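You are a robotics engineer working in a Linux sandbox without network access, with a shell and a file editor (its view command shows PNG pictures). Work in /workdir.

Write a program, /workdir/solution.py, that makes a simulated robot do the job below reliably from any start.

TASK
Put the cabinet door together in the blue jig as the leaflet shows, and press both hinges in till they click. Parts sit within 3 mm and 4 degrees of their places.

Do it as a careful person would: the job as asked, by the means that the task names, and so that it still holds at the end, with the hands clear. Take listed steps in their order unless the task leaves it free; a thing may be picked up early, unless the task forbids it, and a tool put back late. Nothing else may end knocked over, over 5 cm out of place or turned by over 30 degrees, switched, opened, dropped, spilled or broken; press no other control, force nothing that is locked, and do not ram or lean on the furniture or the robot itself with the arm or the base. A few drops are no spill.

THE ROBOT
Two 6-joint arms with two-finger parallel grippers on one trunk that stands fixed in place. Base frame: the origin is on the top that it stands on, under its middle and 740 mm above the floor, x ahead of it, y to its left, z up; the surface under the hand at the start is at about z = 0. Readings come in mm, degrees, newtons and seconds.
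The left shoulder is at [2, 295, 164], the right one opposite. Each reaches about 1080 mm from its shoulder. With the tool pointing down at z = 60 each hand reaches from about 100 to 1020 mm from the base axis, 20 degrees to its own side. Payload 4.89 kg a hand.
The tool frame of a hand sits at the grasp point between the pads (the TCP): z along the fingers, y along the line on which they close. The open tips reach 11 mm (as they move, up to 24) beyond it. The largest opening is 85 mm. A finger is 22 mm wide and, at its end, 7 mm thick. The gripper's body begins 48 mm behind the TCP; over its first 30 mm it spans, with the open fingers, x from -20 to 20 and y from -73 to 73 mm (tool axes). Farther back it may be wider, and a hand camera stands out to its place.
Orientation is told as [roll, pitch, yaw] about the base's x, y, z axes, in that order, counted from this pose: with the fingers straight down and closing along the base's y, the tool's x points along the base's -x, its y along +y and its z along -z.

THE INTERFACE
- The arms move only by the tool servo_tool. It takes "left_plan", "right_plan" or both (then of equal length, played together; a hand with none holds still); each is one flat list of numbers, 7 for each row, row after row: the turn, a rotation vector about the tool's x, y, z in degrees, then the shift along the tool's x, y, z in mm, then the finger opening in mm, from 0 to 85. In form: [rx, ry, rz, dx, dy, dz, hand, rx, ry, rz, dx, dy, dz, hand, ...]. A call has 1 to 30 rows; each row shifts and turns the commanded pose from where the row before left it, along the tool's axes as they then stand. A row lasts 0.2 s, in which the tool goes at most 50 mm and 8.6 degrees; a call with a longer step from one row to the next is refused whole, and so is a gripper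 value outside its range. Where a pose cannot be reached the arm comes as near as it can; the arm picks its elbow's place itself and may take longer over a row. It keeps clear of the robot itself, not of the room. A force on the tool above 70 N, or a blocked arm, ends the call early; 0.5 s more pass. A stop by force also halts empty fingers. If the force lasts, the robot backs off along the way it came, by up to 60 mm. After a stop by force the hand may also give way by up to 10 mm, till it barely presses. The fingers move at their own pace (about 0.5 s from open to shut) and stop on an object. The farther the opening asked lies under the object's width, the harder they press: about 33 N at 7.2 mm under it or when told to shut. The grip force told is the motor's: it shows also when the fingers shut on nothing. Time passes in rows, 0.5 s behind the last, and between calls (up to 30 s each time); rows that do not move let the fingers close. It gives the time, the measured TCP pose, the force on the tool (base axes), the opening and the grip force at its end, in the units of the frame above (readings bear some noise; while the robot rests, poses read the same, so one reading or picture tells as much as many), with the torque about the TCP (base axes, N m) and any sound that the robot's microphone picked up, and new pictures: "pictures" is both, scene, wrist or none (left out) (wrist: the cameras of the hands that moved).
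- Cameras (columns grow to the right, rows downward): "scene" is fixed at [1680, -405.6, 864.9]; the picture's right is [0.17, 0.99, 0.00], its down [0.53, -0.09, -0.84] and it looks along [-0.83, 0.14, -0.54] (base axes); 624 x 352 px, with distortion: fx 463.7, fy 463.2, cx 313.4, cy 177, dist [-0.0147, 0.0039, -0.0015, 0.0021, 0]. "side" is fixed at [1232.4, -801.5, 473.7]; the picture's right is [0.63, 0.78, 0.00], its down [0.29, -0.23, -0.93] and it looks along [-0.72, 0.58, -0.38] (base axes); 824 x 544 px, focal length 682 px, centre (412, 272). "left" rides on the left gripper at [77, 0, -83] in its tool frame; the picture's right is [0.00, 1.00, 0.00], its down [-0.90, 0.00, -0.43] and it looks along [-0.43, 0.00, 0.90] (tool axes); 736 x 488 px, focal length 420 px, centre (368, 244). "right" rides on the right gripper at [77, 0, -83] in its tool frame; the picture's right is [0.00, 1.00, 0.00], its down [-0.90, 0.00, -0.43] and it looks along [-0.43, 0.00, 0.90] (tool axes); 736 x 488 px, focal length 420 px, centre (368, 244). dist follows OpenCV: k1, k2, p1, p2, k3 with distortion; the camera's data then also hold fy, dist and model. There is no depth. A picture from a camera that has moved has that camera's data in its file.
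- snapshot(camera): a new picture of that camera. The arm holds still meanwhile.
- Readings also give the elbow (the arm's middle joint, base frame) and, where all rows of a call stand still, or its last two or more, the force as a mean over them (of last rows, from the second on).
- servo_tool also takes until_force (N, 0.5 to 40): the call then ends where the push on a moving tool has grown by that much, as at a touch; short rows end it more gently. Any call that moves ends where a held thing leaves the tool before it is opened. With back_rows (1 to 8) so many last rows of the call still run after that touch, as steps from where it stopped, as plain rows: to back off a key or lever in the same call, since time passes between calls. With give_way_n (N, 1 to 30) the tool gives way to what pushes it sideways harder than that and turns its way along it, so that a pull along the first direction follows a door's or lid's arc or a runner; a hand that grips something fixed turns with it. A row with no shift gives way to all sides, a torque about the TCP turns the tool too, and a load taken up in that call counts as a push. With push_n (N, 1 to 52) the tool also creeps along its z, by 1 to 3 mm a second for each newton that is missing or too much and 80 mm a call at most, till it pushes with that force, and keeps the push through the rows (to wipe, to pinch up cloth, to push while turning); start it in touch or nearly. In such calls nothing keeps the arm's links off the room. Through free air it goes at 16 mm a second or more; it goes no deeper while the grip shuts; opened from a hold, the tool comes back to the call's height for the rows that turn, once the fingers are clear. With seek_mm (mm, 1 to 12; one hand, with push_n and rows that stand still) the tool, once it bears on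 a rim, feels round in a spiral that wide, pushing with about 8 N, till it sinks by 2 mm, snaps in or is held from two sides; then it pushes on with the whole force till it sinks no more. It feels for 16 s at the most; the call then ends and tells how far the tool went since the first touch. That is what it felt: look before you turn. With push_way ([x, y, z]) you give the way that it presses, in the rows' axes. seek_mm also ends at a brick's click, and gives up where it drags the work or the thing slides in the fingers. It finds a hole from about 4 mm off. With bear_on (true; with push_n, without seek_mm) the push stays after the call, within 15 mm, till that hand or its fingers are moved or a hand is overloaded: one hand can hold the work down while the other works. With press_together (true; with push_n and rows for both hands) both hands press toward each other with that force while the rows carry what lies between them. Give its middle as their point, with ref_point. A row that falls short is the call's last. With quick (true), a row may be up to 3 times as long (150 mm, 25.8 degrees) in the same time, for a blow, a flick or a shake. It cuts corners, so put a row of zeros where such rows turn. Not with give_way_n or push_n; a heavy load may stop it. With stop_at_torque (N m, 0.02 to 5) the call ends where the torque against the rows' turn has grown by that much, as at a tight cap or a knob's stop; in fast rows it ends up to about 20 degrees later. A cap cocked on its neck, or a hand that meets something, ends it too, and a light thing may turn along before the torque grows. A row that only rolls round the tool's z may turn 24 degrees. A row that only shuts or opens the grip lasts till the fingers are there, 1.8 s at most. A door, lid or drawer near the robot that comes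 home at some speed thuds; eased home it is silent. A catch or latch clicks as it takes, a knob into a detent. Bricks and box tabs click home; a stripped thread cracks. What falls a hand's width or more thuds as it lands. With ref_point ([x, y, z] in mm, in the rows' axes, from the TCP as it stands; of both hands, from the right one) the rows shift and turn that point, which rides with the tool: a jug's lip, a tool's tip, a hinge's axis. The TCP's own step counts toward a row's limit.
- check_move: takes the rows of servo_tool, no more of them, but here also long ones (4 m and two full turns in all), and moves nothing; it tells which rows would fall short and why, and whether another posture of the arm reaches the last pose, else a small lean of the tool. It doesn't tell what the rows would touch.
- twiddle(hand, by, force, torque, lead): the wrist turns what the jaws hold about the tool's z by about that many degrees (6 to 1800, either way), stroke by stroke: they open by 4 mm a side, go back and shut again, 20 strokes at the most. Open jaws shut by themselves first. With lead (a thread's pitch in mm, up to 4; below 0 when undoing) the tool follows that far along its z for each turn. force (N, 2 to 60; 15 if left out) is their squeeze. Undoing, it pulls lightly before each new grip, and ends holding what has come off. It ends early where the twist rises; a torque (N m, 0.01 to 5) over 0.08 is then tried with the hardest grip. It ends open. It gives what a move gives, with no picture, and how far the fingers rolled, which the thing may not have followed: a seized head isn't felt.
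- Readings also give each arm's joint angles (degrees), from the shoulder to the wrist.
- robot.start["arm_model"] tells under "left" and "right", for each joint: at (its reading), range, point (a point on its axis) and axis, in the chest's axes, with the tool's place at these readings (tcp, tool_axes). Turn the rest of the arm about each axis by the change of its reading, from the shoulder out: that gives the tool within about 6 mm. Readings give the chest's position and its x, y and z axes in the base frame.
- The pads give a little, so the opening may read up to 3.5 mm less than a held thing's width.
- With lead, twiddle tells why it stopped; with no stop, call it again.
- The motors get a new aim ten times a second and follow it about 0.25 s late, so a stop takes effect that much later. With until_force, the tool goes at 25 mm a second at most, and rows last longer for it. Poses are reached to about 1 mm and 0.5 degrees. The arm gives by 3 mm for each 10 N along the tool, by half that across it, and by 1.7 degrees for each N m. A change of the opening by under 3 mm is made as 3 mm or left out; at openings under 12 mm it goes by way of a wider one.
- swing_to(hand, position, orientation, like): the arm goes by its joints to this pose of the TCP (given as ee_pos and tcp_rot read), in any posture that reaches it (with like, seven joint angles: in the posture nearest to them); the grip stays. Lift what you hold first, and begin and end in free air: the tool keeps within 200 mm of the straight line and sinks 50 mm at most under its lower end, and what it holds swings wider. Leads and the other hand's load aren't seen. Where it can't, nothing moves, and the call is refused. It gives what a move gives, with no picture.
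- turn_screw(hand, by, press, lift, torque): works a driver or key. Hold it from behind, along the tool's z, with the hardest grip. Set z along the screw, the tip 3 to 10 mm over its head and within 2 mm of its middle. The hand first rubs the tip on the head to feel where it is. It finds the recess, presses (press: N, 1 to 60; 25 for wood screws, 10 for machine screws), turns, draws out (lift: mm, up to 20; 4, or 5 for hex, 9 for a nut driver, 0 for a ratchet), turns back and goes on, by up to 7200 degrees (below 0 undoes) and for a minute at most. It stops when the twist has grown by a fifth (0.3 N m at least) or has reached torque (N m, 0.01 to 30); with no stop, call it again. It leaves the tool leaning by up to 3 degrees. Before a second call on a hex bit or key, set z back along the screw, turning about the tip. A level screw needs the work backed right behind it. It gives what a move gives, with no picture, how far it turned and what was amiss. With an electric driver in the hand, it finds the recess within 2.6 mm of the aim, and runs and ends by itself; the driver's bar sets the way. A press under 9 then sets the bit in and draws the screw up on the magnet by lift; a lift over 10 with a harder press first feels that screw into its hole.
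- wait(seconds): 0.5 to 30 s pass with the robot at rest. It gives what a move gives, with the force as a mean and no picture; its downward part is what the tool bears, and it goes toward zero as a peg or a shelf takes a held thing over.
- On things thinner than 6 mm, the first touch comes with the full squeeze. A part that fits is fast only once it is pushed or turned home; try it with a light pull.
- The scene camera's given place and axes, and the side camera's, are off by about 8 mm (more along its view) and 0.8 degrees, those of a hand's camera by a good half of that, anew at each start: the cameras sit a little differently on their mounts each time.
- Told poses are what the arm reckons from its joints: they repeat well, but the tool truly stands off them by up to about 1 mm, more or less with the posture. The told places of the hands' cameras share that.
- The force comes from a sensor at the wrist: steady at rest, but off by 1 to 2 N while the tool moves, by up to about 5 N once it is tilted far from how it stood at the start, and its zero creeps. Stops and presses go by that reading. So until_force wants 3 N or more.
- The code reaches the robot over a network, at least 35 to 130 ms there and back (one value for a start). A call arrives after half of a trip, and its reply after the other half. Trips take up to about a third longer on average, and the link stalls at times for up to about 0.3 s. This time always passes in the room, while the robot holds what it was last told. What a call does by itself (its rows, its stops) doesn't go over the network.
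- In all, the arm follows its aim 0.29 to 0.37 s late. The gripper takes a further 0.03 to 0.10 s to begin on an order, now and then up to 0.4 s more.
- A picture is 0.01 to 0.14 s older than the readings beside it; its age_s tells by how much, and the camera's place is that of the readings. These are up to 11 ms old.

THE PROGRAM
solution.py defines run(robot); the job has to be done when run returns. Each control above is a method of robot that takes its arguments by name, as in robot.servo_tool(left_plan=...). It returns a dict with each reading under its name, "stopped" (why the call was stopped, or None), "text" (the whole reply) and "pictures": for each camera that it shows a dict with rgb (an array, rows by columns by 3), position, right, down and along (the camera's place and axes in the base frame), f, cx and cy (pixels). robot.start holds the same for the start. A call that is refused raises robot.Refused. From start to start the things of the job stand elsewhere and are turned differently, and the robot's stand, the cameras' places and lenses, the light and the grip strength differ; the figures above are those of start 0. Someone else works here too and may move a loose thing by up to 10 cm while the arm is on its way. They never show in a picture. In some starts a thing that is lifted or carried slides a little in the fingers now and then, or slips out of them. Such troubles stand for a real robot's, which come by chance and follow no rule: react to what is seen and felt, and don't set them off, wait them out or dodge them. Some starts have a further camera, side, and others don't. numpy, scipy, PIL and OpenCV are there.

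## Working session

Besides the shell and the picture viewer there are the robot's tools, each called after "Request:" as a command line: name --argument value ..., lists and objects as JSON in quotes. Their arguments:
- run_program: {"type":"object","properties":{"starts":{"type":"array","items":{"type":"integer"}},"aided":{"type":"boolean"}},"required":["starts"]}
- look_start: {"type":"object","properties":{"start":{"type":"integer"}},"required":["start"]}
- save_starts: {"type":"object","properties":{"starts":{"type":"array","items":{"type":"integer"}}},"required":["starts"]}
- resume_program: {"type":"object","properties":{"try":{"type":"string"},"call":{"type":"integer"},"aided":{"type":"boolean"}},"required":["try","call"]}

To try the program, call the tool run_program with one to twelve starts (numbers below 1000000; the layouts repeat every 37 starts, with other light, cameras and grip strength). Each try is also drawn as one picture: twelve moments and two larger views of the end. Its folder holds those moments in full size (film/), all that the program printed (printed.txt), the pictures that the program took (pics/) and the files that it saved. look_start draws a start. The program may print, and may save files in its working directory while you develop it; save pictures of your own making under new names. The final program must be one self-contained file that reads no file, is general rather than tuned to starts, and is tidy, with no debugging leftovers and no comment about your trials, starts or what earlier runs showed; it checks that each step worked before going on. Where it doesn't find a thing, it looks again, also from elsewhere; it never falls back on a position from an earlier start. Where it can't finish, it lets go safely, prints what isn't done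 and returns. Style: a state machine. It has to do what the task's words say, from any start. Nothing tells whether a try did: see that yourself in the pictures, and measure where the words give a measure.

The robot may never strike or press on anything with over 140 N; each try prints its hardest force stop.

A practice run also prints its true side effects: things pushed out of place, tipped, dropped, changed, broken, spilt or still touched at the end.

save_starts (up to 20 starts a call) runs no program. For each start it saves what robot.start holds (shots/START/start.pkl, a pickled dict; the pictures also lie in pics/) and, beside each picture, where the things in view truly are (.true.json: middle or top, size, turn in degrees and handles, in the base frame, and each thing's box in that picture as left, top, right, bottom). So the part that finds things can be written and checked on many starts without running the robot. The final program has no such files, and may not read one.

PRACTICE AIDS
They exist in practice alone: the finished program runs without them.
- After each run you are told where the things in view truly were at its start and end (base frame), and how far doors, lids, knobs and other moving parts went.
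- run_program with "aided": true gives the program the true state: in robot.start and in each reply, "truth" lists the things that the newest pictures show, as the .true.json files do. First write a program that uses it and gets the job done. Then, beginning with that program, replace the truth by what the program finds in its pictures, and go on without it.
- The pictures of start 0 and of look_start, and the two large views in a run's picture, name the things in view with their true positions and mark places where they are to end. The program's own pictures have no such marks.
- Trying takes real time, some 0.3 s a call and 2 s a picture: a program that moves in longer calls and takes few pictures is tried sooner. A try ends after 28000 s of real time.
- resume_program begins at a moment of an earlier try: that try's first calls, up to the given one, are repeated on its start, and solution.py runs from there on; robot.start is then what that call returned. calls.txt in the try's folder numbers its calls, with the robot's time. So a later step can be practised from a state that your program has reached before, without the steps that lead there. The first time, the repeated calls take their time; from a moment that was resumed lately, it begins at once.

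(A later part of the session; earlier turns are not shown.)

```bash
cd /workdir/runs; for s in 6 7 8 11 13 16; do echo "=== $s"; grep -v hardest 029_start$s/log.txt | awk '/^DROP|slipped/{f=1} f' | grep "^DROP\|^   panel\|^plan\|^scoop\|^gripped\|PRINT\|^measured\|^drag\|^again\|^released\|missing\|^weak\|^not arr\|   #" | grep -v "scoop None" | cut -c1-170; done
```

```text
=== 6
DROP [297.82  38.57 149.88  -1.18   6.94 178.45]
   # 42 [] {'truth': [{'name': 'plain stile', 'centre': [575.0, -217.0, 41.0], 'size': [300.0, 19.0, 57.0], 'yaw': 135.0, 'tilt': 0, 'foot_top_z': [12.0, 69.0]}, {'name':
PRINT carry: dropped on purpose
   # 43 [] {'truth': [{'name': 'plain stile', 'centre': [575.0, -217.0, 41.0], 'size': [300.0, 19.0, 57.0], 'yaw': 135.0, 'tilt': 0, 'foot_top_z': [12.0, 69.0]}, {'name':
   # 44 [] {'truth': [{'name': 'plain stile', 'centre': [575.0, -217.0, 41.0], 'size': [300.0, 19.0, 57.0], 'yaw': 135.0, 'tilt': 0, 'foot_top_z': [12.0, 69.0]}, {'name':
   # 45 [] {'truth': [{'name': 'plain stile', 'centre': [575.0, -217.0, 41.0], 'size': [300.0, 19.0, 57.0], 'yaw': 135.0, 'tilt': 0, 'foot_top_z': [12.0, 69.0]}, {'name':
   # 46 [] {'truth': [{'name': 'plain stile', 'centre': [575.0, -217.0, 41.0], 'size': [300.0, 19.0, 57.0], 'yaw': 135.0, 'tilt': 0, 'foot_top_z': [12.0, 69.0]}, {'name':
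   # 48 [] {'truth': [{'name': 'plain stile', 'centre': [575.0, -217.0, 41.0], 'size': [300.0, 19.0, 57.0], 'yaw': 135.0, 'tilt': 0, 'foot_top_z': [12.0, 69.0]}, {'name':
   # 49 [] {'truth': [{'name': 'plain stile', 'centre': [575.0, -217.0, 41.0], 'size': [300.0, 19.0, 57.0], 'yaw': 135.0, 'tilt': 0, 'foot_top_z': [12.0, 69.0]}, {'name':
   # 51 [] {'truth': [{'name': 'plain stile', 'centre': [575.0, -217.0, 41.0], 'size': [300.0, 19.0, 57.0], 'yaw': 135.0, 'tilt': 0, 'foot_top_z': [12.0, 69.0]}, {'name':
   # 52 [] {'truth': [{'name': 'plain stile', 'centre': [575.0, -217.0, 41.0], 'size': [300.0, 19.0, 57.0], 'yaw': 135.0, 'tilt': 0, 'foot_top_z': [12.0, 69.0]}, {'name':
   # 54 [] {'truth': [{'name': 'plain stile', 'centre': [575.0, -217.0, 41.0], 'size': [300.0, 19.0, 57.0], 'yaw': 135.0, 'tilt': 0, 'foot_top_z': [12.0, 69.0]}, {'name':
   # 55 [] {'truth': [{'name': 'plain stile', 'centre': [575.0, -217.0, 41.0], 'size': [300.0, 19.0, 57.0], 'yaw': 135.0, 'tilt': 0, 'foot_top_z': [12.0, 69.0]}, {'name':
   # 57 [] {'truth': [{'name': 'plain stile', 'centre': [575.0, -217.0, 41.0], 'size': [300.0, 19.0, 57.0], 'yaw': 135.0, 'tilt': 0, 'foot_top_z': [12.0, 69.0]}, {'name':
   # 58 [] {'truth': [{'name': 'plain stile', 'centre': [575.0, -217.0, 41.0], 'size': [300.0, 19.0, 57.0], 'yaw': 135.0, 'tilt': 0, 'foot_top_z': [12.0, 69.0]}, {'name':
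   # 59 [] {'truth': [{'name': 'plain stile', 'centre': [575.0, -217.0, 41.0], 'size': [300.0, 19.0, 57.0], 'yaw': 135.0, 'tilt': 0, 'foot_top_z': [12.0, 69.0]}, {'name':
   # 61 [] {'truth': [{'name': 'plain stile', 'centre': [575.0, -217.0, 41.0], 'size': [300.0, 19.0, 57.0], 'yaw': 135.0, 'tilt': 0, 'foot_top_z': [12.0, 69.0]}, {'name':
   # 62 [] {'truth': [{'name': 'plain stile', 'centre': [575.0, -217.0, 41.0], 'size': [300.0, 19.0, 57.0], 'yaw': 135.0, 'tilt': 0, 'foot_top_z': [12.0, 69.0]}, {'name':
   # 63 [] {'truth': [{'name': 'plain stile', 'centre': [575.0, -217.0, 41.0], 'size': [300.0, 19.0, 57.0], 'yaw': 135.0, 'tilt': 0, 'foot_top_z': [12.0, 69.0]}, {'name':
   # 65 [] {'truth': [{'name': 'plain stile', 'centre': [575.0, -217.0, 41.0], 'size': [300.0, 19.0, 57.0], 'yaw': 135.0, 'tilt': 0, 'foot_top_z': [12.0, 69.0]}, {'name':
   # 66 [] {'truth': [{'name': 'plain stile', 'centre': [575.0, -217.0, 41.0], 'size': [300.0, 19.0, 57.0], 'yaw': 135.0, 'tilt': 0, 'foot_top_z': [12.0, 69.0]}, {'name':
   # 68 [] {'truth': [{'name': 'plain stile', 'centre': [575.0, -217.0, 41.0], 'size': [300.0, 19.0, 57.0], 'yaw': 135.0, 'tilt': 0, 'foot_top_z': [12.0, 69.0]}, {'name':
   # 70 [] {'truth': [{'name': 'plain stile', 'centre': [575.0, -217.0, 41.0], 'size': [300.0, 19.0, 57.0], 'yaw': 135.0, 'tilt': 0, 'foot_top_z': [12.0, 69.0]}, {'name':
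   panel [319.   44.   85.7] x [-0.99  0.04  0.13] up [0.13 0.04 0.99] sup 0.93 920 cover 0
   # 72 [] {'truth': [{'name': 'plain stile', 'centre': [575.0, -217.0, 41.0], 'size': [300.0, 19.0, 57.0], 'yaw': 135.0, 'tilt': 0, 'foot_top_z': [12.0, 69.0]}, {'name':
   # 74 [] {'truth': [{'name': 'plain stile', 'centre': [575.0, -217.0, 41.0], 'size': [300.0, 19.0, 57.0], 'yaw': 135.0, 'tilt': 0, 'foot_top_z': [12.0, 69.0]}, {'name':
   # 75 [] {'truth': [{'name': 'plain stile', 'centre': [575.0, -217.0, 41.0], 'size': [300.0, 19.0, 57.0], 'yaw': 135.0, 'tilt': 0, 'foot_top_z': [12.0, 69.0]}, {'name':
   panel [317.6  43.9  85.3] x [-0.99  0.04  0.12] up [0.12 0.04 0.99] sup 0.89 346 cover 0.99
plan right line_up 4.57 29.60 [-0.   0.  24.4] [ 0.  0. -1.] [-1.  0. -0.] [295.   40.   73.5  -0.   -0.   -0. ] [0. 0. 0.]
   # 77 [] {'truth': [{'name': 'plain stile', 'centre': [575.0, -217.0, 41.0], 'size': [300.0, 19.0, 57.0], 'yaw': 135.0, 'tilt': 0, 'foot_top_z': [12.0, 69.0]}, {'name':
   # 78 [] {'truth': [{'name': 'plain stile', 'centre': [575.0, -217.0, 41.0], 'size': [300.0, 19.0, 57.0], 'yaw': 135.0, 'tilt': 0, 'foot_top_z': [12.0, 69.0]}, {'name':
   # 79 [] {'truth': [{'name': 'plain stile', 'centre': [575.0, -217.0, 41.0], 'size': [300.0, 19.0, 57.0], 'yaw': 135.0, 'tilt': 0, 'foot_top_z': [12.0, 69.0]}, {'name':
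   # 80 [] {'truth': [{'name': 'plain stile', 'centre': [575.0, -217.0, 41.0], 'size': [300.0, 19.0, 57.0], 'yaw': 135.0, 'tilt': 0, 'foot_top_z': [12.0, 69.0]}, {'name':
   # 82 [] {'truth': [{'name': 'plain stile', 'centre': [575.0, -217.0, 41.0], 'size': [300.0, 19.0, 57.0], 'yaw': 135.0, 'tilt': 0, 'foot_top_z': [12.0, 69.0]}, {'name':
   # 84 [] {'truth': [{'name': 'plain stile', 'centre': [575.0, -217.0, 41.0], 'size': [300.0, 19.0, 57.0], 'yaw': 135.0, 'tilt': 0, 'foot_top_z': [12.0, 69.0]}, {'name':
   # 85 [] {'truth': [{'name': 'plain stile', 'centre': [575.0, -217.0, 41.0], 'size': [300.0, 19.0, 57.0], 'yaw': 135.0, 'tilt': 0, 'foot_top_z': [12.0, 69.0]}, {'name':
   # 86 [] {'truth': [{'name': 'plain stile', 'centre': [575.0, -217.0, 41.0], 'size': [300.0, 19.0, 57.0], 'yaw': 135.0, 'tilt': 0, 'foot_top_z': [12.0, 69.0]}, {'name':
gripped 5.90 [-0.2 -0.4  0. ] [-0.29 -0.13 -0.11 -0.23 -0.07 -0.06]
   # 87 [] {'truth': [{'name': 'plain stile', 'centre': [575.0, -217.0, 41.0], 'size': [300.0, 19.0, 57.0], 'yaw': 135.0, 'tilt': 0, 'foot_top_z': [12.0, 69.0]}, {'name':
   # 88 [] {'truth': [{'name': 'plain stile', 'centre': [575.0, -217.0, 41.0], 'size': [300.0, 19.0, 57.0], 'yaw': 135.0, 'tilt': 0, 'foot_top_z': [12.0, 69.0]}, {'name':
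   # 89 [] {'truth': [{'name': 'plain stile', 'centre': [575.0, -217.0, 41.0], 'size': [300.0, 19.0, 57.0], 'yaw': 135.0, 'tilt': 0, 'foot_top_z': [12.0, 69.0]}, {'name':
   # 91 [] {'truth': [{'name': 'plain stile', 'centre': [575.0, -217.0, 41.0], 'size': [300.0, 19.0, 57.0], 'yaw': 135.0, 'tilt': 0, 'foot_top_z': [12.0, 69.0]}, {'name':
   # 92 [] {'truth': [{'name': 'plain stile', 'centre': [575.0, -217.0, 41.0], 'size': [300.0, 19.0, 57.0], 'yaw': 135.0, 'tilt': 0, 'foot_top_z': [12.0, 69.0]}, {'name':
measured [-1.5   0.4   0.33 -0.18 -0.1   0.23] sup 0.91 158 kit 0.75 [] []
   # 94 [] {'truth': [{'name': 'plain stile', 'centre': [575.0, -217.0, 41.0], 'size': [300.0, 19.0, 57.0], 'yaw': 135.0, 'tilt': 0, 'foot_top_z': [12.0, 69.0]}, {'name':
   # 95 [] {'truth': [{'name': 'plain stile', 'centre': [575.0, -217.0, 41.0], 'size': [300.0, 19.0, 57.0], 'yaw': 135.0, 'tilt': 0, 'foot_top_z': [12.0, 69.0]}, {'name':
   # 96 [] {'truth': [{'name': 'plain stile', 'centre': [575.0, -217.0, 41.0], 'size': [300.0, 19.0, 57.0], 'yaw': 135.0, 'tilt': 0, 'foot_top_z': [12.0, 69.0]}, {'name':
   # 99 [] {'truth': [{'name': 'plain stile', 'centre': [575.0, -217.0, 41.0], 'size': [300.0, 19.0, 57.0], 'yaw': 135.0, 'tilt': 0, 'foot_top_z': [12.0, 69.0]}, {'name':
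measured [ 0.32 -0.06  0.25  0.19  0.14 -0.01] sup 0.89 283 kit 0.78 [] []
   # 101 [] {'truth': [{'name': 'plain stile', 'centre': [575.0, -217.0, 41.0], 'size': [300.0, 19.0, 57.0], 'yaw': 135.0, 'tilt': 0, 'foot_top_z': [12.0, 69.0]}, {'name'
   # 102 [] {'truth': [{'name': 'plain stile', 'centre': [575.0, -217.0, 41.0], 'size': [300.0, 19.0, 57.0], 'yaw': 135.0, 'tilt': 0, 'foot_top_z': [12.0, 69.0]}, {'name'
   # 103 [] {'truth': [{'name': 'plain stile', 'centre': [575.0, -217.0, 41.0], 'size': [300.0, 19.0, 57.0], 'yaw': 135.0, 'tilt': 0, 'foot_top_z': [12.0, 69.0]}, {'name'
   # 104 [] {'truth': [{'name': 'plain stile', 'centre': [575.0, -217.0, 41.0], 'size': [300.0, 19.0, 57.0], 'yaw': 135.0, 'tilt': 0, 'foot_top_z': [12.0, 69.0]}, {'name'
   # 105 [] {'truth': [{'name': 'plain stile', 'centre': [575.0, -217.0, 41.0], 'size': [300.0, 19.0, 57.0], 'yaw': 135.0, 'tilt': 0, 'foot_top_z': [12.0, 69.0]}, {'name'
   # 106 [] {'truth': [{'name': 'plain stile', 'centre': [575.0, -217.0, 41.0], 'size': [300.0, 19.0, 57.0], 'yaw': 135.0, 'tilt': 0, 'foot_top_z': [12.0, 69.0]}, {'name'
   # 107 [] {'truth': [{'name': 'plain stile', 'centre': [575.0, -217.0, 41.0], 'size': [300.0, 19.0, 57.0], 'yaw': 135.0, 'tilt': 0, 'foot_top_z': [12.0, 69.0]}, {'name'
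   # 108 [] {'truth': [{'name': 'plain stile', 'centre': [575.0, -217.0, 41.0], 'size': [300.0, 19.0, 57.0], 'yaw': 135.0, 'tilt': 0, 'foot_top_z': [12.0, 69.0]}, {'name'
   # 109 [] {'truth': [{'name': 'plain stile', 'centre': [575.0, -217.0, 41.0], 'size': [300.0, 19.0, 57.0], 'yaw': 135.0, 'tilt': 0, 'foot_top_z': [12.0, 69.0]}, {'name'
   # 110 [] {'truth': [{'name': 'plain stile', 'centre': [575.0, -217.0, 41.0], 'size': [300.0, 19.0, 57.0], 'yaw': 135.0, 'tilt': 0, 'foot_top_z': [12.0, 69.0]}, {'name'
   # 111 [] {'truth': [{'name': 'plain stile', 'centre': [575.0, -217.0, 41.0], 'size': [300.0, 19.0, 57.0], 'yaw': 135.0, 'tilt': 0, 'foot_top_z': [12.0, 69.0]}, {'name'
   # 112 [] {'truth': [{'name': 'plain stile', 'centre': [575.0, -217.0, 41.0], 'size': [300.0, 19.0, 57.0], 'yaw': 135.0, 'tilt': 0, 'foot_top_z': [12.0, 69.0]}, {'name'
   # 113 [] {'truth': [{'name': 'plain stile', 'centre': [575.0, -217.0, 41.0], 'size': [300.0, 19.0, 57.0], 'yaw': 135.0, 'tilt': 0, 'foot_top_z': [12.0, 69.0]}, {'name'
   # 114 [] {'truth': [{'name': 'plain stile', 'centre': [575.0, -217.0, 41.0], 'size': [300.0, 19.0, 57.0], 'yaw': 135.0, 'tilt': 0, 'foot_top_z': [12.0, 69.0]}, {'name'
   # 115 [] {'truth': [{'name': 'plain stile', 'centre': [575.0, -217.0, 41.0], 'size': [300.0, 19.0, 57.0], 'yaw': 135.0, 'tilt': 0, 'foot_top_z': [12.0, 69.0]}, {'name'
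   # 116 [] {'truth': [{'name': 'plain stile', 'centre': [575.0, -217.0, 41.0], 'size': [300.0, 19.0, 57.0], 'yaw': 135.0, 'tilt': 0, 'foot_top_z': [12.0, 69.0]}, {'name'
   # 117 [] {'truth': [{'name': 'plain stile', 'centre': [575.0, -217.0, 41.0], 'size': [300.0, 19.0, 57.0], 'yaw': 135.0, 'tilt': 0, 'foot_top_z': [12.0, 69.0]}, {'name'
released [-0.93  0.33  0.47  0.05  0.09 -0.04] 0.86
   # 120 [] {'truth': [{'name': 'plain stile', 'centre': [575.0, -217.0, 41.0], 'size': [300.0, 19.0, 57.0], 'yaw': 135.0, 'tilt': 0, 'foot_top_z': [12.0, 69.0]}, {'name'
   # 121 [] {'truth': [{'name': 'plain stile', 'centre': [575.0, -217.0, 41.0], 'size': [300.0, 19.0, 57.0], 'yaw': 135.0, 'tilt': 0, 'foot_top_z': [12.0, 69.0]}, {'name'
   # 122 [] {'truth': [{'name': 'plain stile', 'centre': [575.0, -217.0, 41.0], 'size': [300.0, 19.0, 57.0], 'yaw': 135.0, 'tilt': 0, 'foot_top_z': [12.0, 69.0]}, {'name'
   # 124 [] {'truth': [{'name': 'plain stile', 'centre': [575.0, -217.0, 41.0], 'size': [300.0, 19.0, 57.0], 'yaw': 135.0, 'tilt': 0, 'foot_top_z': [12.0, 69.0]}, {'name'
   panel [294.3  41.3  72. ] x [ 1.   -0.01 -0.01] up [-0.01  0.02  1.  ] sup 0.74 301 cover 0.94
plan right line_up 4.57 29.60 [-0.   0.  24.4] [ 0.  0. -1.] [-1.  0. -0.] [ -0.  40. 133.  -0.  -0.  -0.] [0. 0. 0.]
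   # 126 [] {'truth': [{'name': 'plain stile', 'centre': [575.0, -217.0, 41.0], 'size': [300.0, 19.0, 57.0], 'yaw': 135.0, 'tilt': 0, 'foot_top_z': [12.0, 69.0]}, {'name'
   # 127 [] {'truth': [{'name': 'plain stile', 'centre': [575.0, -217.0, 41.0], 'size': [300.0, 19.0, 57.0], 'yaw': 135.0, 'tilt': 0, 'foot_top_z': [12.0, 69.0]}, {'name'
   # 128 [] {'truth': [{'name': 'plain stile', 'centre': [575.0, -217.0, 41.0], 'size': [300.0, 19.0, 57.0], 'yaw': 135.0, 'tilt': 0, 'foot_top_z': [12.0, 69.0]}, {'name'
   # 129 [] {'truth': [{'name': 'plain stile', 'centre': [575.0, -217.0, 41.0], 'size': [300.0, 19.0, 57.0], 'yaw': 135.0, 'tilt': 0, 'foot_top_z': [12.0, 69.0]}, {'name'
   # 130 [] {'truth': [{'name': 'plain stile', 'centre': [575.0, -217.0, 41.0], 'size': [300.0, 19.0, 57.0], 'yaw': 135.0, 'tilt': 0, 'foot_top_z': [12.0, 69.0]}, {'name'
   # 131 [] {'truth': [{'name': 'plain stile', 'centre': [575.0, -217.0, 41.0], 'size': [300.0, 19.0, 57.0], 'yaw': 135.0, 'tilt': 0, 'foot_top_z': [12.0, 69.0]}, {'name'
   # 133 [] {'truth': [{'name': 'plain stile', 'centre': [575.0, -217.0, 41.0], 'size': [300.0, 19.0, 57.0], 'yaw': 135.0, 'tilt': 0, 'foot_top_z': [12.0, 69.0]}, {'name'
   # 135 [] {'truth': [{'name': 'plain stile', 'centre': [575.0, -217.0, 41.0], 'size': [300.0, 19.0, 57.0], 'yaw': 135.0, 'tilt': 0, 'foot_top_z': [12.0, 69.0]}, {'name'
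gripped 5.90 [2.4 2.  0.3] [-0.16 -0.73  0.13  0.38 -0.18 -0.21]
   # 136 [] {'truth': [{'name': 'plain stile', 'centre': [575.0, -217.0, 41.0], 'size': [300.0, 19.0, 57.0], 'yaw': 135.0, 'tilt': 0, 'foot_top_z': [12.0, 69.0]}, {'name'
   # 137 [] {'truth': [{'name': 'plain stile', 'centre': [575.0, -217.0, 41.0], 'size': [300.0, 19.0, 57.0], 'yaw': 135.0, 'tilt': 0, 'foot_top_z': [12.0, 69.0]}, {'name'
DROP [279.26  33.42 295.89   2.85  -0.91  -0.89]
   # 138 ['heard: thud'] {'heard': 'thud', 'truth': [{'name': 'plain stile', 'centre': [575.0, -217.0, 41.0], 'size': [300.0, 19.0, 57.0], 'yaw': 135.0, 'tilt': 0, 'foot_
PRINT carry: dropped on purpose
   # 139 [] {'truth': [{'name': 'plain stile', 'centre': [575.0, -217.0, 41.0], 'size': [300.0, 19.0, 57.0], 'yaw': 135.0, 'tilt': 0, 'foot_top_z': [12.0, 69.0]}, {'name'
   # 140 [] {'truth': [{'name': 'plain stile', 'centre': [575.0, -217.0, 41.0], 'size': [300.0, 19.0, 57.0], 'yaw': 135.0, 'tilt': 0, 'foot_top_z': [12.0, 69.0]}, {'name'
   # 141 [] {'truth': [{'name': 'plain stile', 'centre': [575.0, -217.0, 41.0], 'size': [300.0, 19.0, 57.0], 'yaw': 135.0, 'tilt': 0, 'foot_top_z': [12.0, 69.0]}, {'name'
   # 143 [] {'truth': [{'name': 'plain stile', 'centre': [575.0, -217.0, 41.0], 'size': [300.0, 19.0, 57.0], 'yaw': 135.0, 'tilt': 0, 'foot_top_z': [12.0, 69.0]}, {'name'
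   # 145 [] {'truth': [{'name': 'plain stile', 'centre': [575.0, -217.0, 41.0], 'size': [300.0, 19.0, 57.0], 'yaw': 135.0, 'tilt': 0, 'foot_top_z': [12.0, 69.0]}, {'name'
   # 146 [] {'truth': [{'name': 'plain stile', 'centre': [575.0, -217.0, 41.0], 'size': [300.0, 19.0, 57.0], 'yaw': 135.0, 'tilt': 0, 'foot_top_z': [12.0, 69.0]}, {'name'
   # 148 [] {'truth': [{'name': 'plain stile', 'centre': [575.0, -217.0, 41.0], 'size': [300.0, 19.0, 57.0], 'yaw': 135.0, 'tilt': 0, 'foot_top_z': [12.0, 69.0]}, {'name'
   # 149 [] {'truth': [{'name': 'plain stile', 'centre': [575.0, -217.0, 41.0], 'size': [300.0, 19.0, 57.0], 'yaw': 135.0, 'tilt': 0, 'foot_top_z': [12.0, 69.0]}, {'name'
   # 151 [] {'truth': [{'name': 'plain stile', 'centre': [575.0, -217.0, 41.0], 'size': [300.0, 19.0, 57.0], 'yaw': 135.0, 'tilt': 0, 'foot_top_z': [12.0, 69.0]}, {'name'
< truncated lines 98-676 >
...el
=== 16
PRINT carry: the panel slipped in the right hand
   # 37 [] {'truth': [{'name': 'plain stile', 'centre': [540.0, -182.0, 41.0], 'size': [300.0, 19.0, 57.0], 'yaw': 135.0, 'tilt': 0, 'foot_top_z': [12.0, 69.0]}, {'name':
   # 38 [] {'truth': [{'name': 'plain stile', 'centre': [540.0, -182.0, 41.0], 'size': [300.0, 19.0, 57.0], 'yaw': 135.0, 'tilt': 0, 'foot_top_z': [12.0, 69.0]}, {'name':
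   # 39 [] {'truth': [{'name': 'plain stile', 'centre': [540.0, -182.0, 41.0], 'size': [300.0, 19.0, 57.0], 'yaw': 135.0, 'tilt': 0, 'foot_top_z': [12.0, 69.0]}, {'name':
   # 41 [] {'truth': [{'name': 'plain stile', 'centre': [540.0, -182.0, 41.0], 'size': [300.0, 19.0, 57.0], 'yaw': 135.0, 'tilt': 0, 'foot_top_z': [12.0, 69.0]}, {'name':
   # 43 [] {'truth': [{'name': 'plain stile', 'centre': [540.0, -182.0, 41.0], 'size': [300.0, 19.0, 57.0], 'yaw': 135.0, 'tilt': 0, 'foot_top_z': [12.0, 69.0]}, {'name':
   # 44 [] {'truth': [{'name': 'plain stile', 'centre': [540.0, -182.0, 41.0], 'size': [300.0, 19.0, 57.0], 'yaw': 135.0, 'tilt': 0, 'foot_top_z': [12.0, 69.0]}, {'name':
   # 45 [] {'truth': [{'name': 'plain stile', 'centre': [540.0, -182.0, 41.0], 'size': [300.0, 19.0, 57.0], 'yaw': 135.0, 'tilt': 0, 'foot_top_z': [12.0, 69.0]}, {'name':
   # 47 [] {'truth': [{'name': 'plain stile', 'centre': [540.0, -182.0, 41.0], 'size': [300.0, 19.0, 57.0], 'yaw': 135.0, 'tilt': 0, 'foot_top_z': [12.0, 69.0]}, {'name':
   # 48 [] {'truth': [{'name': 'plain stile', 'centre': [540.0, -182.0, 41.0], 'size': [300.0, 19.0, 57.0], 'yaw': 135.0, 'tilt': 0, 'foot_top_z': [12.0, 69.0]}, {'name':
   # 49 [] {'truth': [{'name': 'plain stile', 'centre': [540.0, -182.0, 41.0], 'size': [300.0, 19.0, 57.0], 'yaw': 135.0, 'tilt': 0, 'foot_top_z': [12.0, 69.0]}, {'name':
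   # 51 [] {'truth': [{'name': 'plain stile', 'centre': [540.0, -182.0, 41.0], 'size': [300.0, 19.0, 57.0], 'yaw': 135.0, 'tilt': 0, 'foot_top_z': [12.0, 69.0]}, {'name':
   # 53 [] {'truth': [{'name': 'plain stile', 'centre': [540.0, -182.0, 41.0], 'size': [300.0, 19.0, 57.0], 'yaw': 135.0, 'tilt': 0, 'foot_top_z': [12.0, 69.0]}, {'name':
   # 54 [] {'truth': [{'name': 'plain stile', 'centre': [540.0, -182.0, 41.0], 'size': [300.0, 19.0, 57.0], 'yaw': 135.0, 'tilt': 0, 'foot_top_z': [12.0, 69.0]}, {'name':
   # 56 [] {'truth': [{'name': 'plain stile', 'centre': [540.0, -182.0, 41.0], 'size': [300.0, 19.0, 57.0], 'yaw': 135.0, 'tilt': 0, 'foot_top_z': [12.0, 69.0]}, {'name':
   # 58 [] {'truth': [{'name': 'plain stile', 'centre': [540.0, -182.0, 41.0], 'size': [300.0, 19.0, 57.0], 'yaw': 135.0, 'tilt': 0, 'foot_top_z': [12.0, 69.0]}, {'name':
   # 59 [] {'truth': [{'name': 'plain stile', 'centre': [540.0, -182.0, 41.0], 'size': [300.0, 19.0, 57.0], 'yaw': 135.0, 'tilt': 0, 'foot_top_z': [12.0, 69.0]}, {'name':
   # 60 [] {'truth': [{'name': 'plain stile', 'centre': [540.0, -182.0, 41.0], 'size': [300.0, 19.0, 57.0], 'yaw': 135.0, 'tilt': 0, 'foot_top_z': [12.0, 69.0]}, {'name':
   # 62 [] {'truth': [{'name': 'plain stile', 'centre': [540.0, -182.0, 41.0], 'size': [300.0, 19.0, 57.0], 'yaw': 135.0, 'tilt': 0, 'foot_top_z': [12.0, 69.0]}, {'name':
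   # 63 [] {'truth': [{'name': 'plain stile', 'centre': [540.0, -182.0, 41.0], 'size': [300.0, 19.0, 57.0], 'yaw': 135.0, 'tilt': 0, 'foot_top_z': [12.0, 69.0]}, {'name':
   # 64 [] {'truth': [{'name': 'plain stile', 'centre': [540.0, -182.0, 41.0], 'size': [300.0, 19.0, 57.0], 'yaw': 135.0, 'tilt': 0, 'foot_top_z': [12.0, 69.0]}, {'name':
   panel [292.5  37.2  74. ] x [-1.  0. -0.] up [-0.   -0.06  1.  ] sup 0.96 905 cover 0
   # 66 [] {'truth': [{'name': 'plain stile', 'centre': [540.0, -182.0, 41.0], 'size': [300.0, 19.0, 57.0], 'yaw': 135.0, 'tilt': 0, 'foot_top_z': [12.0, 69.0]}, {'name':
   # 67 [] {'truth': [{'name': 'plain stile', 'centre': [540.0, -182.0, 41.0], 'size': [300.0, 19.0, 57.0], 'yaw': 135.0, 'tilt': 0, 'foot_top_z': [12.0, 69.0]}, {'name':
   # 68 [] {'truth': [{'name': 'plain stile', 'centre': [540.0, -182.0, 41.0], 'size': [300.0, 19.0, 57.0], 'yaw': 135.0, 'tilt': 0, 'foot_top_z': [12.0, 69.0]}, {'name':
   # 70 [] {'truth': [{'name': 'plain stile', 'centre': [540.0, -182.0, 41.0], 'size': [300.0, 19.0, 57.0], 'yaw': 135.0, 'tilt': 0, 'foot_top_z': [12.0, 69.0]}, {'name':
   # 71 [] {'truth': [{'name': 'plain stile', 'centre': [540.0, -182.0, 41.0], 'size': [300.0, 19.0, 57.0], 'yaw': 135.0, 'tilt': 0, 'foot_top_z': [12.0, 69.0]}, {'name':
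   panel [293.6  37.3  73.1] x [-1.  0.  0.] up [ 0.   -0.05  1.  ] sup 0.71 341 cover 0.96
plan right line_up 4.57 29.60 [-0.   0.  24.4] [ 0.  0. -1.] [-1.  0. -0.] [ -0.  40. 133.   0.   0.   0.] [0. 0. 0.]
   # 73 [] {'truth': [{'name': 'plain stile', 'centre': [540.0, -182.0, 41.0], 'size': [300.0, 19.0, 57.0], 'yaw': 135.0, 'tilt': 0, 'foot_top_z': [12.0, 69.0]}, {'name':
   # 74 [] {'truth': [{'name': 'plain stile', 'centre': [540.0, -182.0, 41.0], 'size': [300.0, 19.0, 57.0], 'yaw': 135.0, 'tilt': 0, 'foot_top_z': [12.0, 69.0]}, {'name':
   # 75 [] {'truth': [{'name': 'plain stile', 'centre': [540.0, -182.0, 41.0], 'size': [300.0, 19.0, 57.0], 'yaw': 135.0, 'tilt': 0, 'foot_top_z': [12.0, 69.0]}, {'name':
   # 76 [] {'truth': [{'name': 'plain stile', 'centre': [540.0, -182.0, 41.0], 'size': [300.0, 19.0, 57.0], 'yaw': 135.0, 'tilt': 0, 'foot_top_z': [12.0, 69.0]}, {'name':
   # 78 [] {'truth': [{'name': 'plain stile', 'centre': [540.0, -182.0, 41.0], 'size': [300.0, 19.0, 57.0], 'yaw': 135.0, 'tilt': 0, 'foot_top_z': [12.0, 69.0]}, {'name':
   # 80 [] {'truth': [{'name': 'plain stile', 'centre': [540.0, -182.0, 41.0], 'size': [300.0, 19.0, 57.0], 'yaw': 135.0, 'tilt': 0, 'foot_top_z': [12.0, 69.0]}, {'name':
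   # 81 [] {'truth': [{'name': 'plain stile', 'centre': [540.0, -182.0, 41.0], 'size': [300.0, 19.0, 57.0], 'yaw': 135.0, 'tilt': 0, 'foot_top_z': [12.0, 69.0]}, {'name':
gripped 5.90 [ 0.9 -0.5 -0.2] [-0.5   0.14 -0.15 -0.08 -0.27  0.01]
   # 82 [] {'truth': [{'name': 'plain stile', 'centre': [540.0, -182.0, 41.0], 'size': [300.0, 19.0, 57.0], 'yaw': 135.0, 'tilt': 0, 'foot_top_z': [12.0, 69.0]}, {'name':
   # 83 [] {'truth': [{'name': 'plain stile', 'centre': [540.0, -182.0, 41.0], 'size': [300.0, 19.0, 57.0], 'yaw': 135.0, 'tilt': 0, 'foot_top_z': [12.0, 69.0]}, {'name':
DROP [293.4   39.25 143.62   1.84  -6.33 178.07]
   # 84 [] {'truth': [{'name': 'plain stile', 'centre': [540.0, -182.0, 41.0], 'size': [300.0, 19.0, 57.0], 'yaw': 135.0, 'tilt': 0, 'foot_top_z': [12.0, 69.0]}, {'name':
PRINT carry: dropped on purpose
   # 85 [] {'truth': [{'name': 'plain stile', 'centre': [540.0, -182.0, 41.0], 'size': [300.0, 19.0, 57.0], 'yaw': 135.0, 'tilt': 0, 'foot_top_z': [12.0, 69.0]}, {'name':
   # 86 [] {'truth': [{'name': 'plain stile', 'centre': [540.0, -182.0, 41.0], 'size': [300.0, 19.0, 57.0], 'yaw': 135.0, 'tilt': 0, 'foot_top_z': [12.0, 69.0]}, {'name':
   # 87 [] {'truth': [{'name': 'plain stile', 'centre': [540.0, -182.0, 41.0], 'size': [300.0, 19.0, 57.0], 'yaw': 135.0, 'tilt': 0, 'foot_top_z': [12.0, 69.0]}, {'name':
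   # 89 [] {'truth': [{'name': 'plain stile', 'centre': [540.0, -182.0, 41.0], 'size': [300.0, 19.0, 57.0], 'yaw': 135.0, 'tilt': 0, 'foot_top_z': [12.0, 69.0]}, {'name':
   # 91 [] {'truth': [{'name': 'plain stile', 'centre': [540.0, -182.0, 41.0], 'size': [300.0, 19.0, 57.0], 'yaw': 135.0, 'tilt': 0, 'foot_top_z': [12.0, 69.0]}, {'name':
   # 92 [] {'truth': [{'name': 'plain stile', 'centre': [540.0, -182.0, 41.0], 'size': [300.0, 19.0, 57.0], 'yaw': 135.0, 'tilt': 0, 'foot_top_z': [12.0, 69.0]}, {'name':
   # 93 [] {'truth': [{'name': 'plain stile', 'centre': [540.0, -182.0, 41.0], 'size': [300.0, 19.0, 57.0], 'yaw': 135.0, 'tilt': 0, 'foot_top_z': [12.0, 69.0]}, {'name':
   # 95 [] {'truth': [{'name': 'plain stile', 'centre': [540.0, -182.0, 41.0], 'size': [300.0, 19.0, 57.0], 'yaw': 135.0, 'tilt': 0, 'foot_top_z': [12.0, 69.0]}, {'name':
   # 96 [] {'truth': [{'name': 'plain stile', 'centre': [540.0, -182.0, 41.0], 'size': [300.0, 19.0, 57.0], 'yaw': 135.0, 'tilt': 0, 'foot_top_z': [12.0, 69.0]}, {'name':
   # 98 [] {'truth': [{'name': 'plain stile', 'centre': [540.0, -182.0, 41.0], 'size': [300.0, 19.0, 57.0], 'yaw': 135.0, 'tilt': 0, 'foot_top_z': [12.0, 69.0]}, {'name':
   # 100 [] {'truth': [{'name': 'plain stile', 'centre': [540.0, -182.0, 41.0], 'size': [300.0, 19.0, 57.0], 'yaw': 135.0, 'tilt': 0, 'foot_top_z': [12.0, 69.0]}, {'name'
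   # 101 [] {'truth': [{'name': 'plain stile', 'centre': [540.0, -182.0, 41.0], 'size': [300.0, 19.0, 57.0], 'yaw': 135.0, 'tilt': 0, 'foot_top_z': [12.0, 69.0]}, {'name'
   # 103 [] {'truth': [{'name': 'plain stile', 'centre': [540.0, -182.0, 41.0], 'size': [300.0, 19.0, 57.0], 'yaw': 135.0, 'tilt': 0, 'foot_top_z': [12.0, 69.0]}, {'name'
   # 105 [] {'truth': [{'name': 'plain stile', 'centre': [540.0, -182.0, 41.0], 'size': [300.0, 19.0, 57.0], 'yaw': 135.0, 'tilt': 0, 'foot_top_z': [12.0, 69.0]}, {'name'
   # 106 [] {'truth': [{'name': 'plain stile', 'centre': [540.0, -182.0, 41.0], 'size': [300.0, 19.0, 57.0], 'yaw': 135.0, 'tilt': 0, 'foot_top_z': [12.0, 69.0]}, {'name'
   # 107 [] {'truth': [{'name': 'plain stile', 'centre': [540.0, -182.0, 41.0], 'size': [300.0, 19.0, 57.0], 'yaw': 135.0, 'tilt': 0, 'foot_top_z': [12.0, 69.0]}, {'name'
   # 109 [] {'truth': [{'name': 'plain stile', 'centre': [540.0, -182.0, 41.0], 'size': [300.0, 19.0, 57.0], 'yaw': 135.0, 'tilt': 0, 'foot_top_z': [12.0, 69.0]}, {'name'
   # 110 [] {'truth': [{'name': 'plain stile', 'centre': [540.0, -182.0, 41.0], 'size': [300.0, 19.0, 57.0], 'yaw': 135.0, 'tilt': 0, 'foot_top_z': [12.0, 69.0]}, {'name'
   panel [302.   -5.8  42.5] x [-0.98  0.2  -0.  ] up [-0.   1.  -0.1] sup 0.97 967 cover 0
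   # 112 [] {'truth': [{'name': 'plain stile', 'centre': [540.0, -182.0, 41.0], 'size': [300.0, 19.0, 57.0], 'yaw': 135.0, 'tilt': 0, 'foot_top_z': [12.0, 69.0]}, {'name'
   # 114 [] {'truth': [{'name': 'plain stile', 'centre': [540.0, -182.0, 41.0], 'size': [300.0, 19.0, 57.0], 'yaw': 135.0, 'tilt': 0, 'foot_top_z': [12.0, 69.0]}, {'name'
   # 115 [] {'truth': [{'name': 'plain stile', 'centre': [540.0, -182.0, 41.0], 'size': [300.0, 19.0, 57.0], 'yaw': 135.0, 'tilt': 0, 'foot_top_z': [12.0, 69.0]}, {'name'
   panel [302.9  -7.3  42.9] x [-0.98  0.2   0.  ] up [ 0.    0.99 -0.1 ] sup 0.77 444 cover 1.00
plan right line_up 1.66 29.60 [  0.    0.  -66.4] [0. 0. 1.] [1. 0. 0.] [295.   40.   73.5 180.   -0.    0. ] [34.  0.  0.]
   # 117 [] {'truth': [{'name': 'plain stile', 'centre': [540.0, -182.0, 41.0], 'size': [300.0, 19.0, 57.0], 'yaw': 135.0, 'tilt': 0, 'foot_top_z': [12.0, 69.0]}, {'name'
   # 118 [] {'truth': [{'name': 'plain stile', 'centre': [540.0, -182.0, 41.0], 'size': [300.0, 19.0, 57.0], 'yaw': 135.0, 'tilt': 0, 'foot_top_z': [12.0, 69.0]}, {'name'
again the panel has moved
   # 120 [] {'truth': [{'name': 'plain stile', 'centre': [540.0, -182.0, 41.0], 'size': [300.0, 19.0, 57.0], 'yaw': 135.0, 'tilt': 0, 'foot_top_z': [12.0, 69.0]}, {'name'
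   # 122 [] {'truth': [{'name': 'plain stile', 'centre': [540.0, -182.0, 41.0], 'size': [300.0, 19.0, 57.0], 'yaw': 135.0, 'tilt': 0, 'foot_top_z': [12.0, 69.0]}, {'name'
   # 123 [] {'truth': [{'name': 'plain stile', 'centre': [540.0, -182.0, 41.0], 'size': [300.0, 19.0, 57.0], 'yaw': 135.0, 'tilt': 0, 'foot_top_z': [12.0, 69.0]}, {'name'
   panel [303.3  -5.6  40.5] x [-0.98  0.21 -0.01] up [-0.01  1.   -0.09] sup 0.79 411 cover 0.99
plan right line_up 1.36 29.60 [  0.    0.  -75.4] [0. 0. 1.] [1. 0. 0.] [295.   40.   73.5 180.   -0.    0. ] [26.  0.  0.]
   # 125 [] {'truth': [{'name': 'plain stile', 'centre': [540.0, -182.0, 41.0], 'size': [300.0, 19.0, 57.0], 'yaw': 135.0, 'tilt': 0, 'foot_top_z': [12.0, 69.0]}, {'name'
   # 126 [] {'truth': [{'name': 'plain stile', 'centre': [540.0, -182.0, 41.0], 'size': [300.0, 19.0, 57.0], 'yaw': 135.0, 'tilt': 0, 'foot_top_z': [12.0, 69.0]}, {'name'
   # 127 [] {'truth': [{'name': 'plain stile', 'centre': [540.0, -182.0, 41.0], 'size': [300.0, 19.0, 57.0], 'yaw': 135.0, 'tilt': 0, 'foot_top_z': [12.0, 69.0]}, {'name'
   # 128 [] {'truth': [{'name': 'plain stile', 'centre': [540.0, -182.0, 41.0], 'size': [300.0, 19.0, 57.0], 'yaw': 135.0, 'tilt': 0, 'foot_top_z': [12.0, 69.0]}, {'name'
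   # 130 [] {'truth': [{'name': 'plain stile', 'centre': [540.0, -182.0, 41.0], 'size': [300.0, 19.0, 57.0], 'yaw': 135.0, 'tilt': 0, 'foot_top_z': [12.0, 69.0]}, {'name'
   # 132 [] {'truth': [{'name': 'plain stile', 'centre': [540.0, -182.0, 41.0], 'size': [300.0, 19.0, 57.0], 'yaw': 135.0, 'tilt': 0, 'foot_top_z': [12.0, 69.0]}, {'name'
   # 133 [] {'truth': [{'name': 'plain stile', 'centre': [540.0, -182.0, 41.0], 'size': [300.0, 19.0, 57.0], 'yaw': 135.0, 'tilt': 0, 'foot_top_z': [12.0, 69.0]}, {'name'
   # 134 [] {'truth': [{'name': 'plain stile', 'centre': [540.0, -182.0, 41.0], 'size': [300.0, 19.0, 57.0], 'yaw': 135.0, 'tilt': 0, 'foot_top_z': [12.0, 69.0]}, {'name'
   # 135 [] {'truth': [{'name': 'plain stile', 'centre': [540.0, -182.0, 41.0], 'size': [300.0, 19.0, 57.0], 'yaw': 135.0, 'tilt': 0, 'foot_top_z': [12.0, 69.0]}, {'name'
   # 136 [] {'truth': [{'name': 'plain stile', 'centre': [540.0, -182.0, 41.0], 'size': [300.0, 19.0, 57.0], 'yaw': 135.0, 'tilt': 0, 'foot_top_z': [12.0, 69.0]}, {'name'
gripped 5.90 [-0.4  1.8 -0.6] [-0.79 -0.41  0.86 -0.02 -0.02 -0.09]
   # 137 [] {'truth': [{'name': 'plain stile', 'centre': [540.0, -182.0, 41.0], 'size': [300.0, 19.0, 57.0], 'yaw': 135.0, 'tilt': 0, 'foot_top_z': [12.0, 69.0]}, {'name'
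   # 138 [] {'truth': [{'name': 'plain stile', 'centre': [540.0, -182.0, 41.0], 'size': [300.0, 19.0, 57.0], 'yaw': 135.0, 'tilt': 0, 'foot_top_z': [12.0, 69.0]}, {'name'
   # 139 [] {'truth': [{'name': 'plain stile', 'centre': [540.0, -182.0, 41.0], 'size': [300.0, 19.0, 57.0], 'yaw': 135.0, 'tilt': 0, 'foot_top_z': [12.0, 69.0]}, {'name'
   # 140 [] {'truth': [{'name': 'plain stile', 'centre': [540.0, -182.0, 41.0], 'size': [300.0, 19.0, 57.0], 'yaw': 135.0, 'tilt': 0, 'foot_top_z': [12.0, 69.0]}, {'name'
   # 142 [] {'truth': [{'name': 'plain stile', 'centre': [540.0, -182.0, 41.0], 'size': [300.0, 19.0, 57.0], 'yaw': 135.0, 'tilt': 0, 'foot_top_z': [12.0, 69.0]}, {'name'
weak
measured [ 3.6  -1.11 -2.21  1.11 -8.17  0.45] sup 0.69 179 kit 0.61 [] []
   # 144 [] {'truth': [{'name': 'plain stile', 'centre': [540.0, -182.0, 41.0], 'size': [300.0, 19.0, 57.0], 'yaw': 135.0, 'tilt': 0, 'foot_top_z': [12.0, 69.0]}, {'name'
   # 145 [] {'truth': [{'name': 'plain stile', 'centre': [540.0, -182.0, 41.0], 'size': [300.0, 19.0, 57.0], 'yaw': 135.0, 'tilt': 0, 'foot_top_z': [12.0, 69.0]}, {'name'
   # 146 ["stopped in row 8 (right hand): the force on the tool changed by as much as was asked; the commanded pose now lies on the row's line, as far along as the tool g
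   # 147 ['stopped in row 5 (right hand): the held thing left the tool; the commanded pose is now the measured one'] {'truth': [{'name': 'plain stile', 'centre': [540.0, 
PRINT line_up: the panel slipped in the right hand
```

```bash
cd /workdir; ls; wc -l src/*.py dev/*.py | tail -60; cat dev/b.sh
```

```text
dev
lay.py
pics
runs
shots
solution.py
src
src_020
src_022b
src_026
src_028
start0
    13 dev/c4.py
    12 dev/c5.py
    13 dev/c6.py
    12 dev/c7.py
    74 dev/data.py
    87 dev/dbg.py
    53 dev/drop.py
    53 dev/dry.py
   156 dev/e1.py
    38 dev/e2.py
    44 dev/e3.py
     7 dev/ed.py
   206 dev/edit1.py
   382 dev/edit2.py
    19 dev/edit3.py
    29 dev/fake.py
     7 dev/h1.py
    23 dev/kin0.py
  2286 dev/lib.py
    28 dev/m1.py
    11 dev/m1b.py
    23 dev/m2.py
    37 dev/m3.py
    22 dev/m4.py
    34 dev/mc.py
    34 dev/mch.py
    30 dev/mcs.py
    95 dev/meas.py
    15 dev/mont.py
     3 dev/p1.py
    19 dev/p2.py
    13 dev/p3.py
    11 dev/res.py
    18 dev/slips.py
     5 dev/stop.py
    20 dev/t1.py
     6 dev/t10.py
     4 dev/t11.py
    13 dev/t12.py
    14 dev/t13.py
     7 dev/t14.py
    12 dev/t15.py
    14 dev/t16.py
    13 dev/t17.py
    11 dev/t18.py
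    17 dev/t19.py
    21 dev/t2.py
    10 dev/t20.py
    12 dev/t21.py
    15 dev/t3.py
    50 dev/t4.py
    13 dev/t5.py
    18 dev/t6.py
    13 dev/t7.py
    12 dev/t8.py
    11 dev/t9.py
     9 dev/w1.py
    34 dev/x1.py
    19 dev/x2.py
  6706 total
cd /workdir; cat src/p1_geom.py src/p2_shapes.py src/p3_robot.py src/p4_vision.py src/p4b_search.py src/p5_arm.py src/p6_grasp.py $(ls src/p7*.py 2>/dev/null) > dev/lib.py
cat dev/lib.py "$@" > solution.py
```

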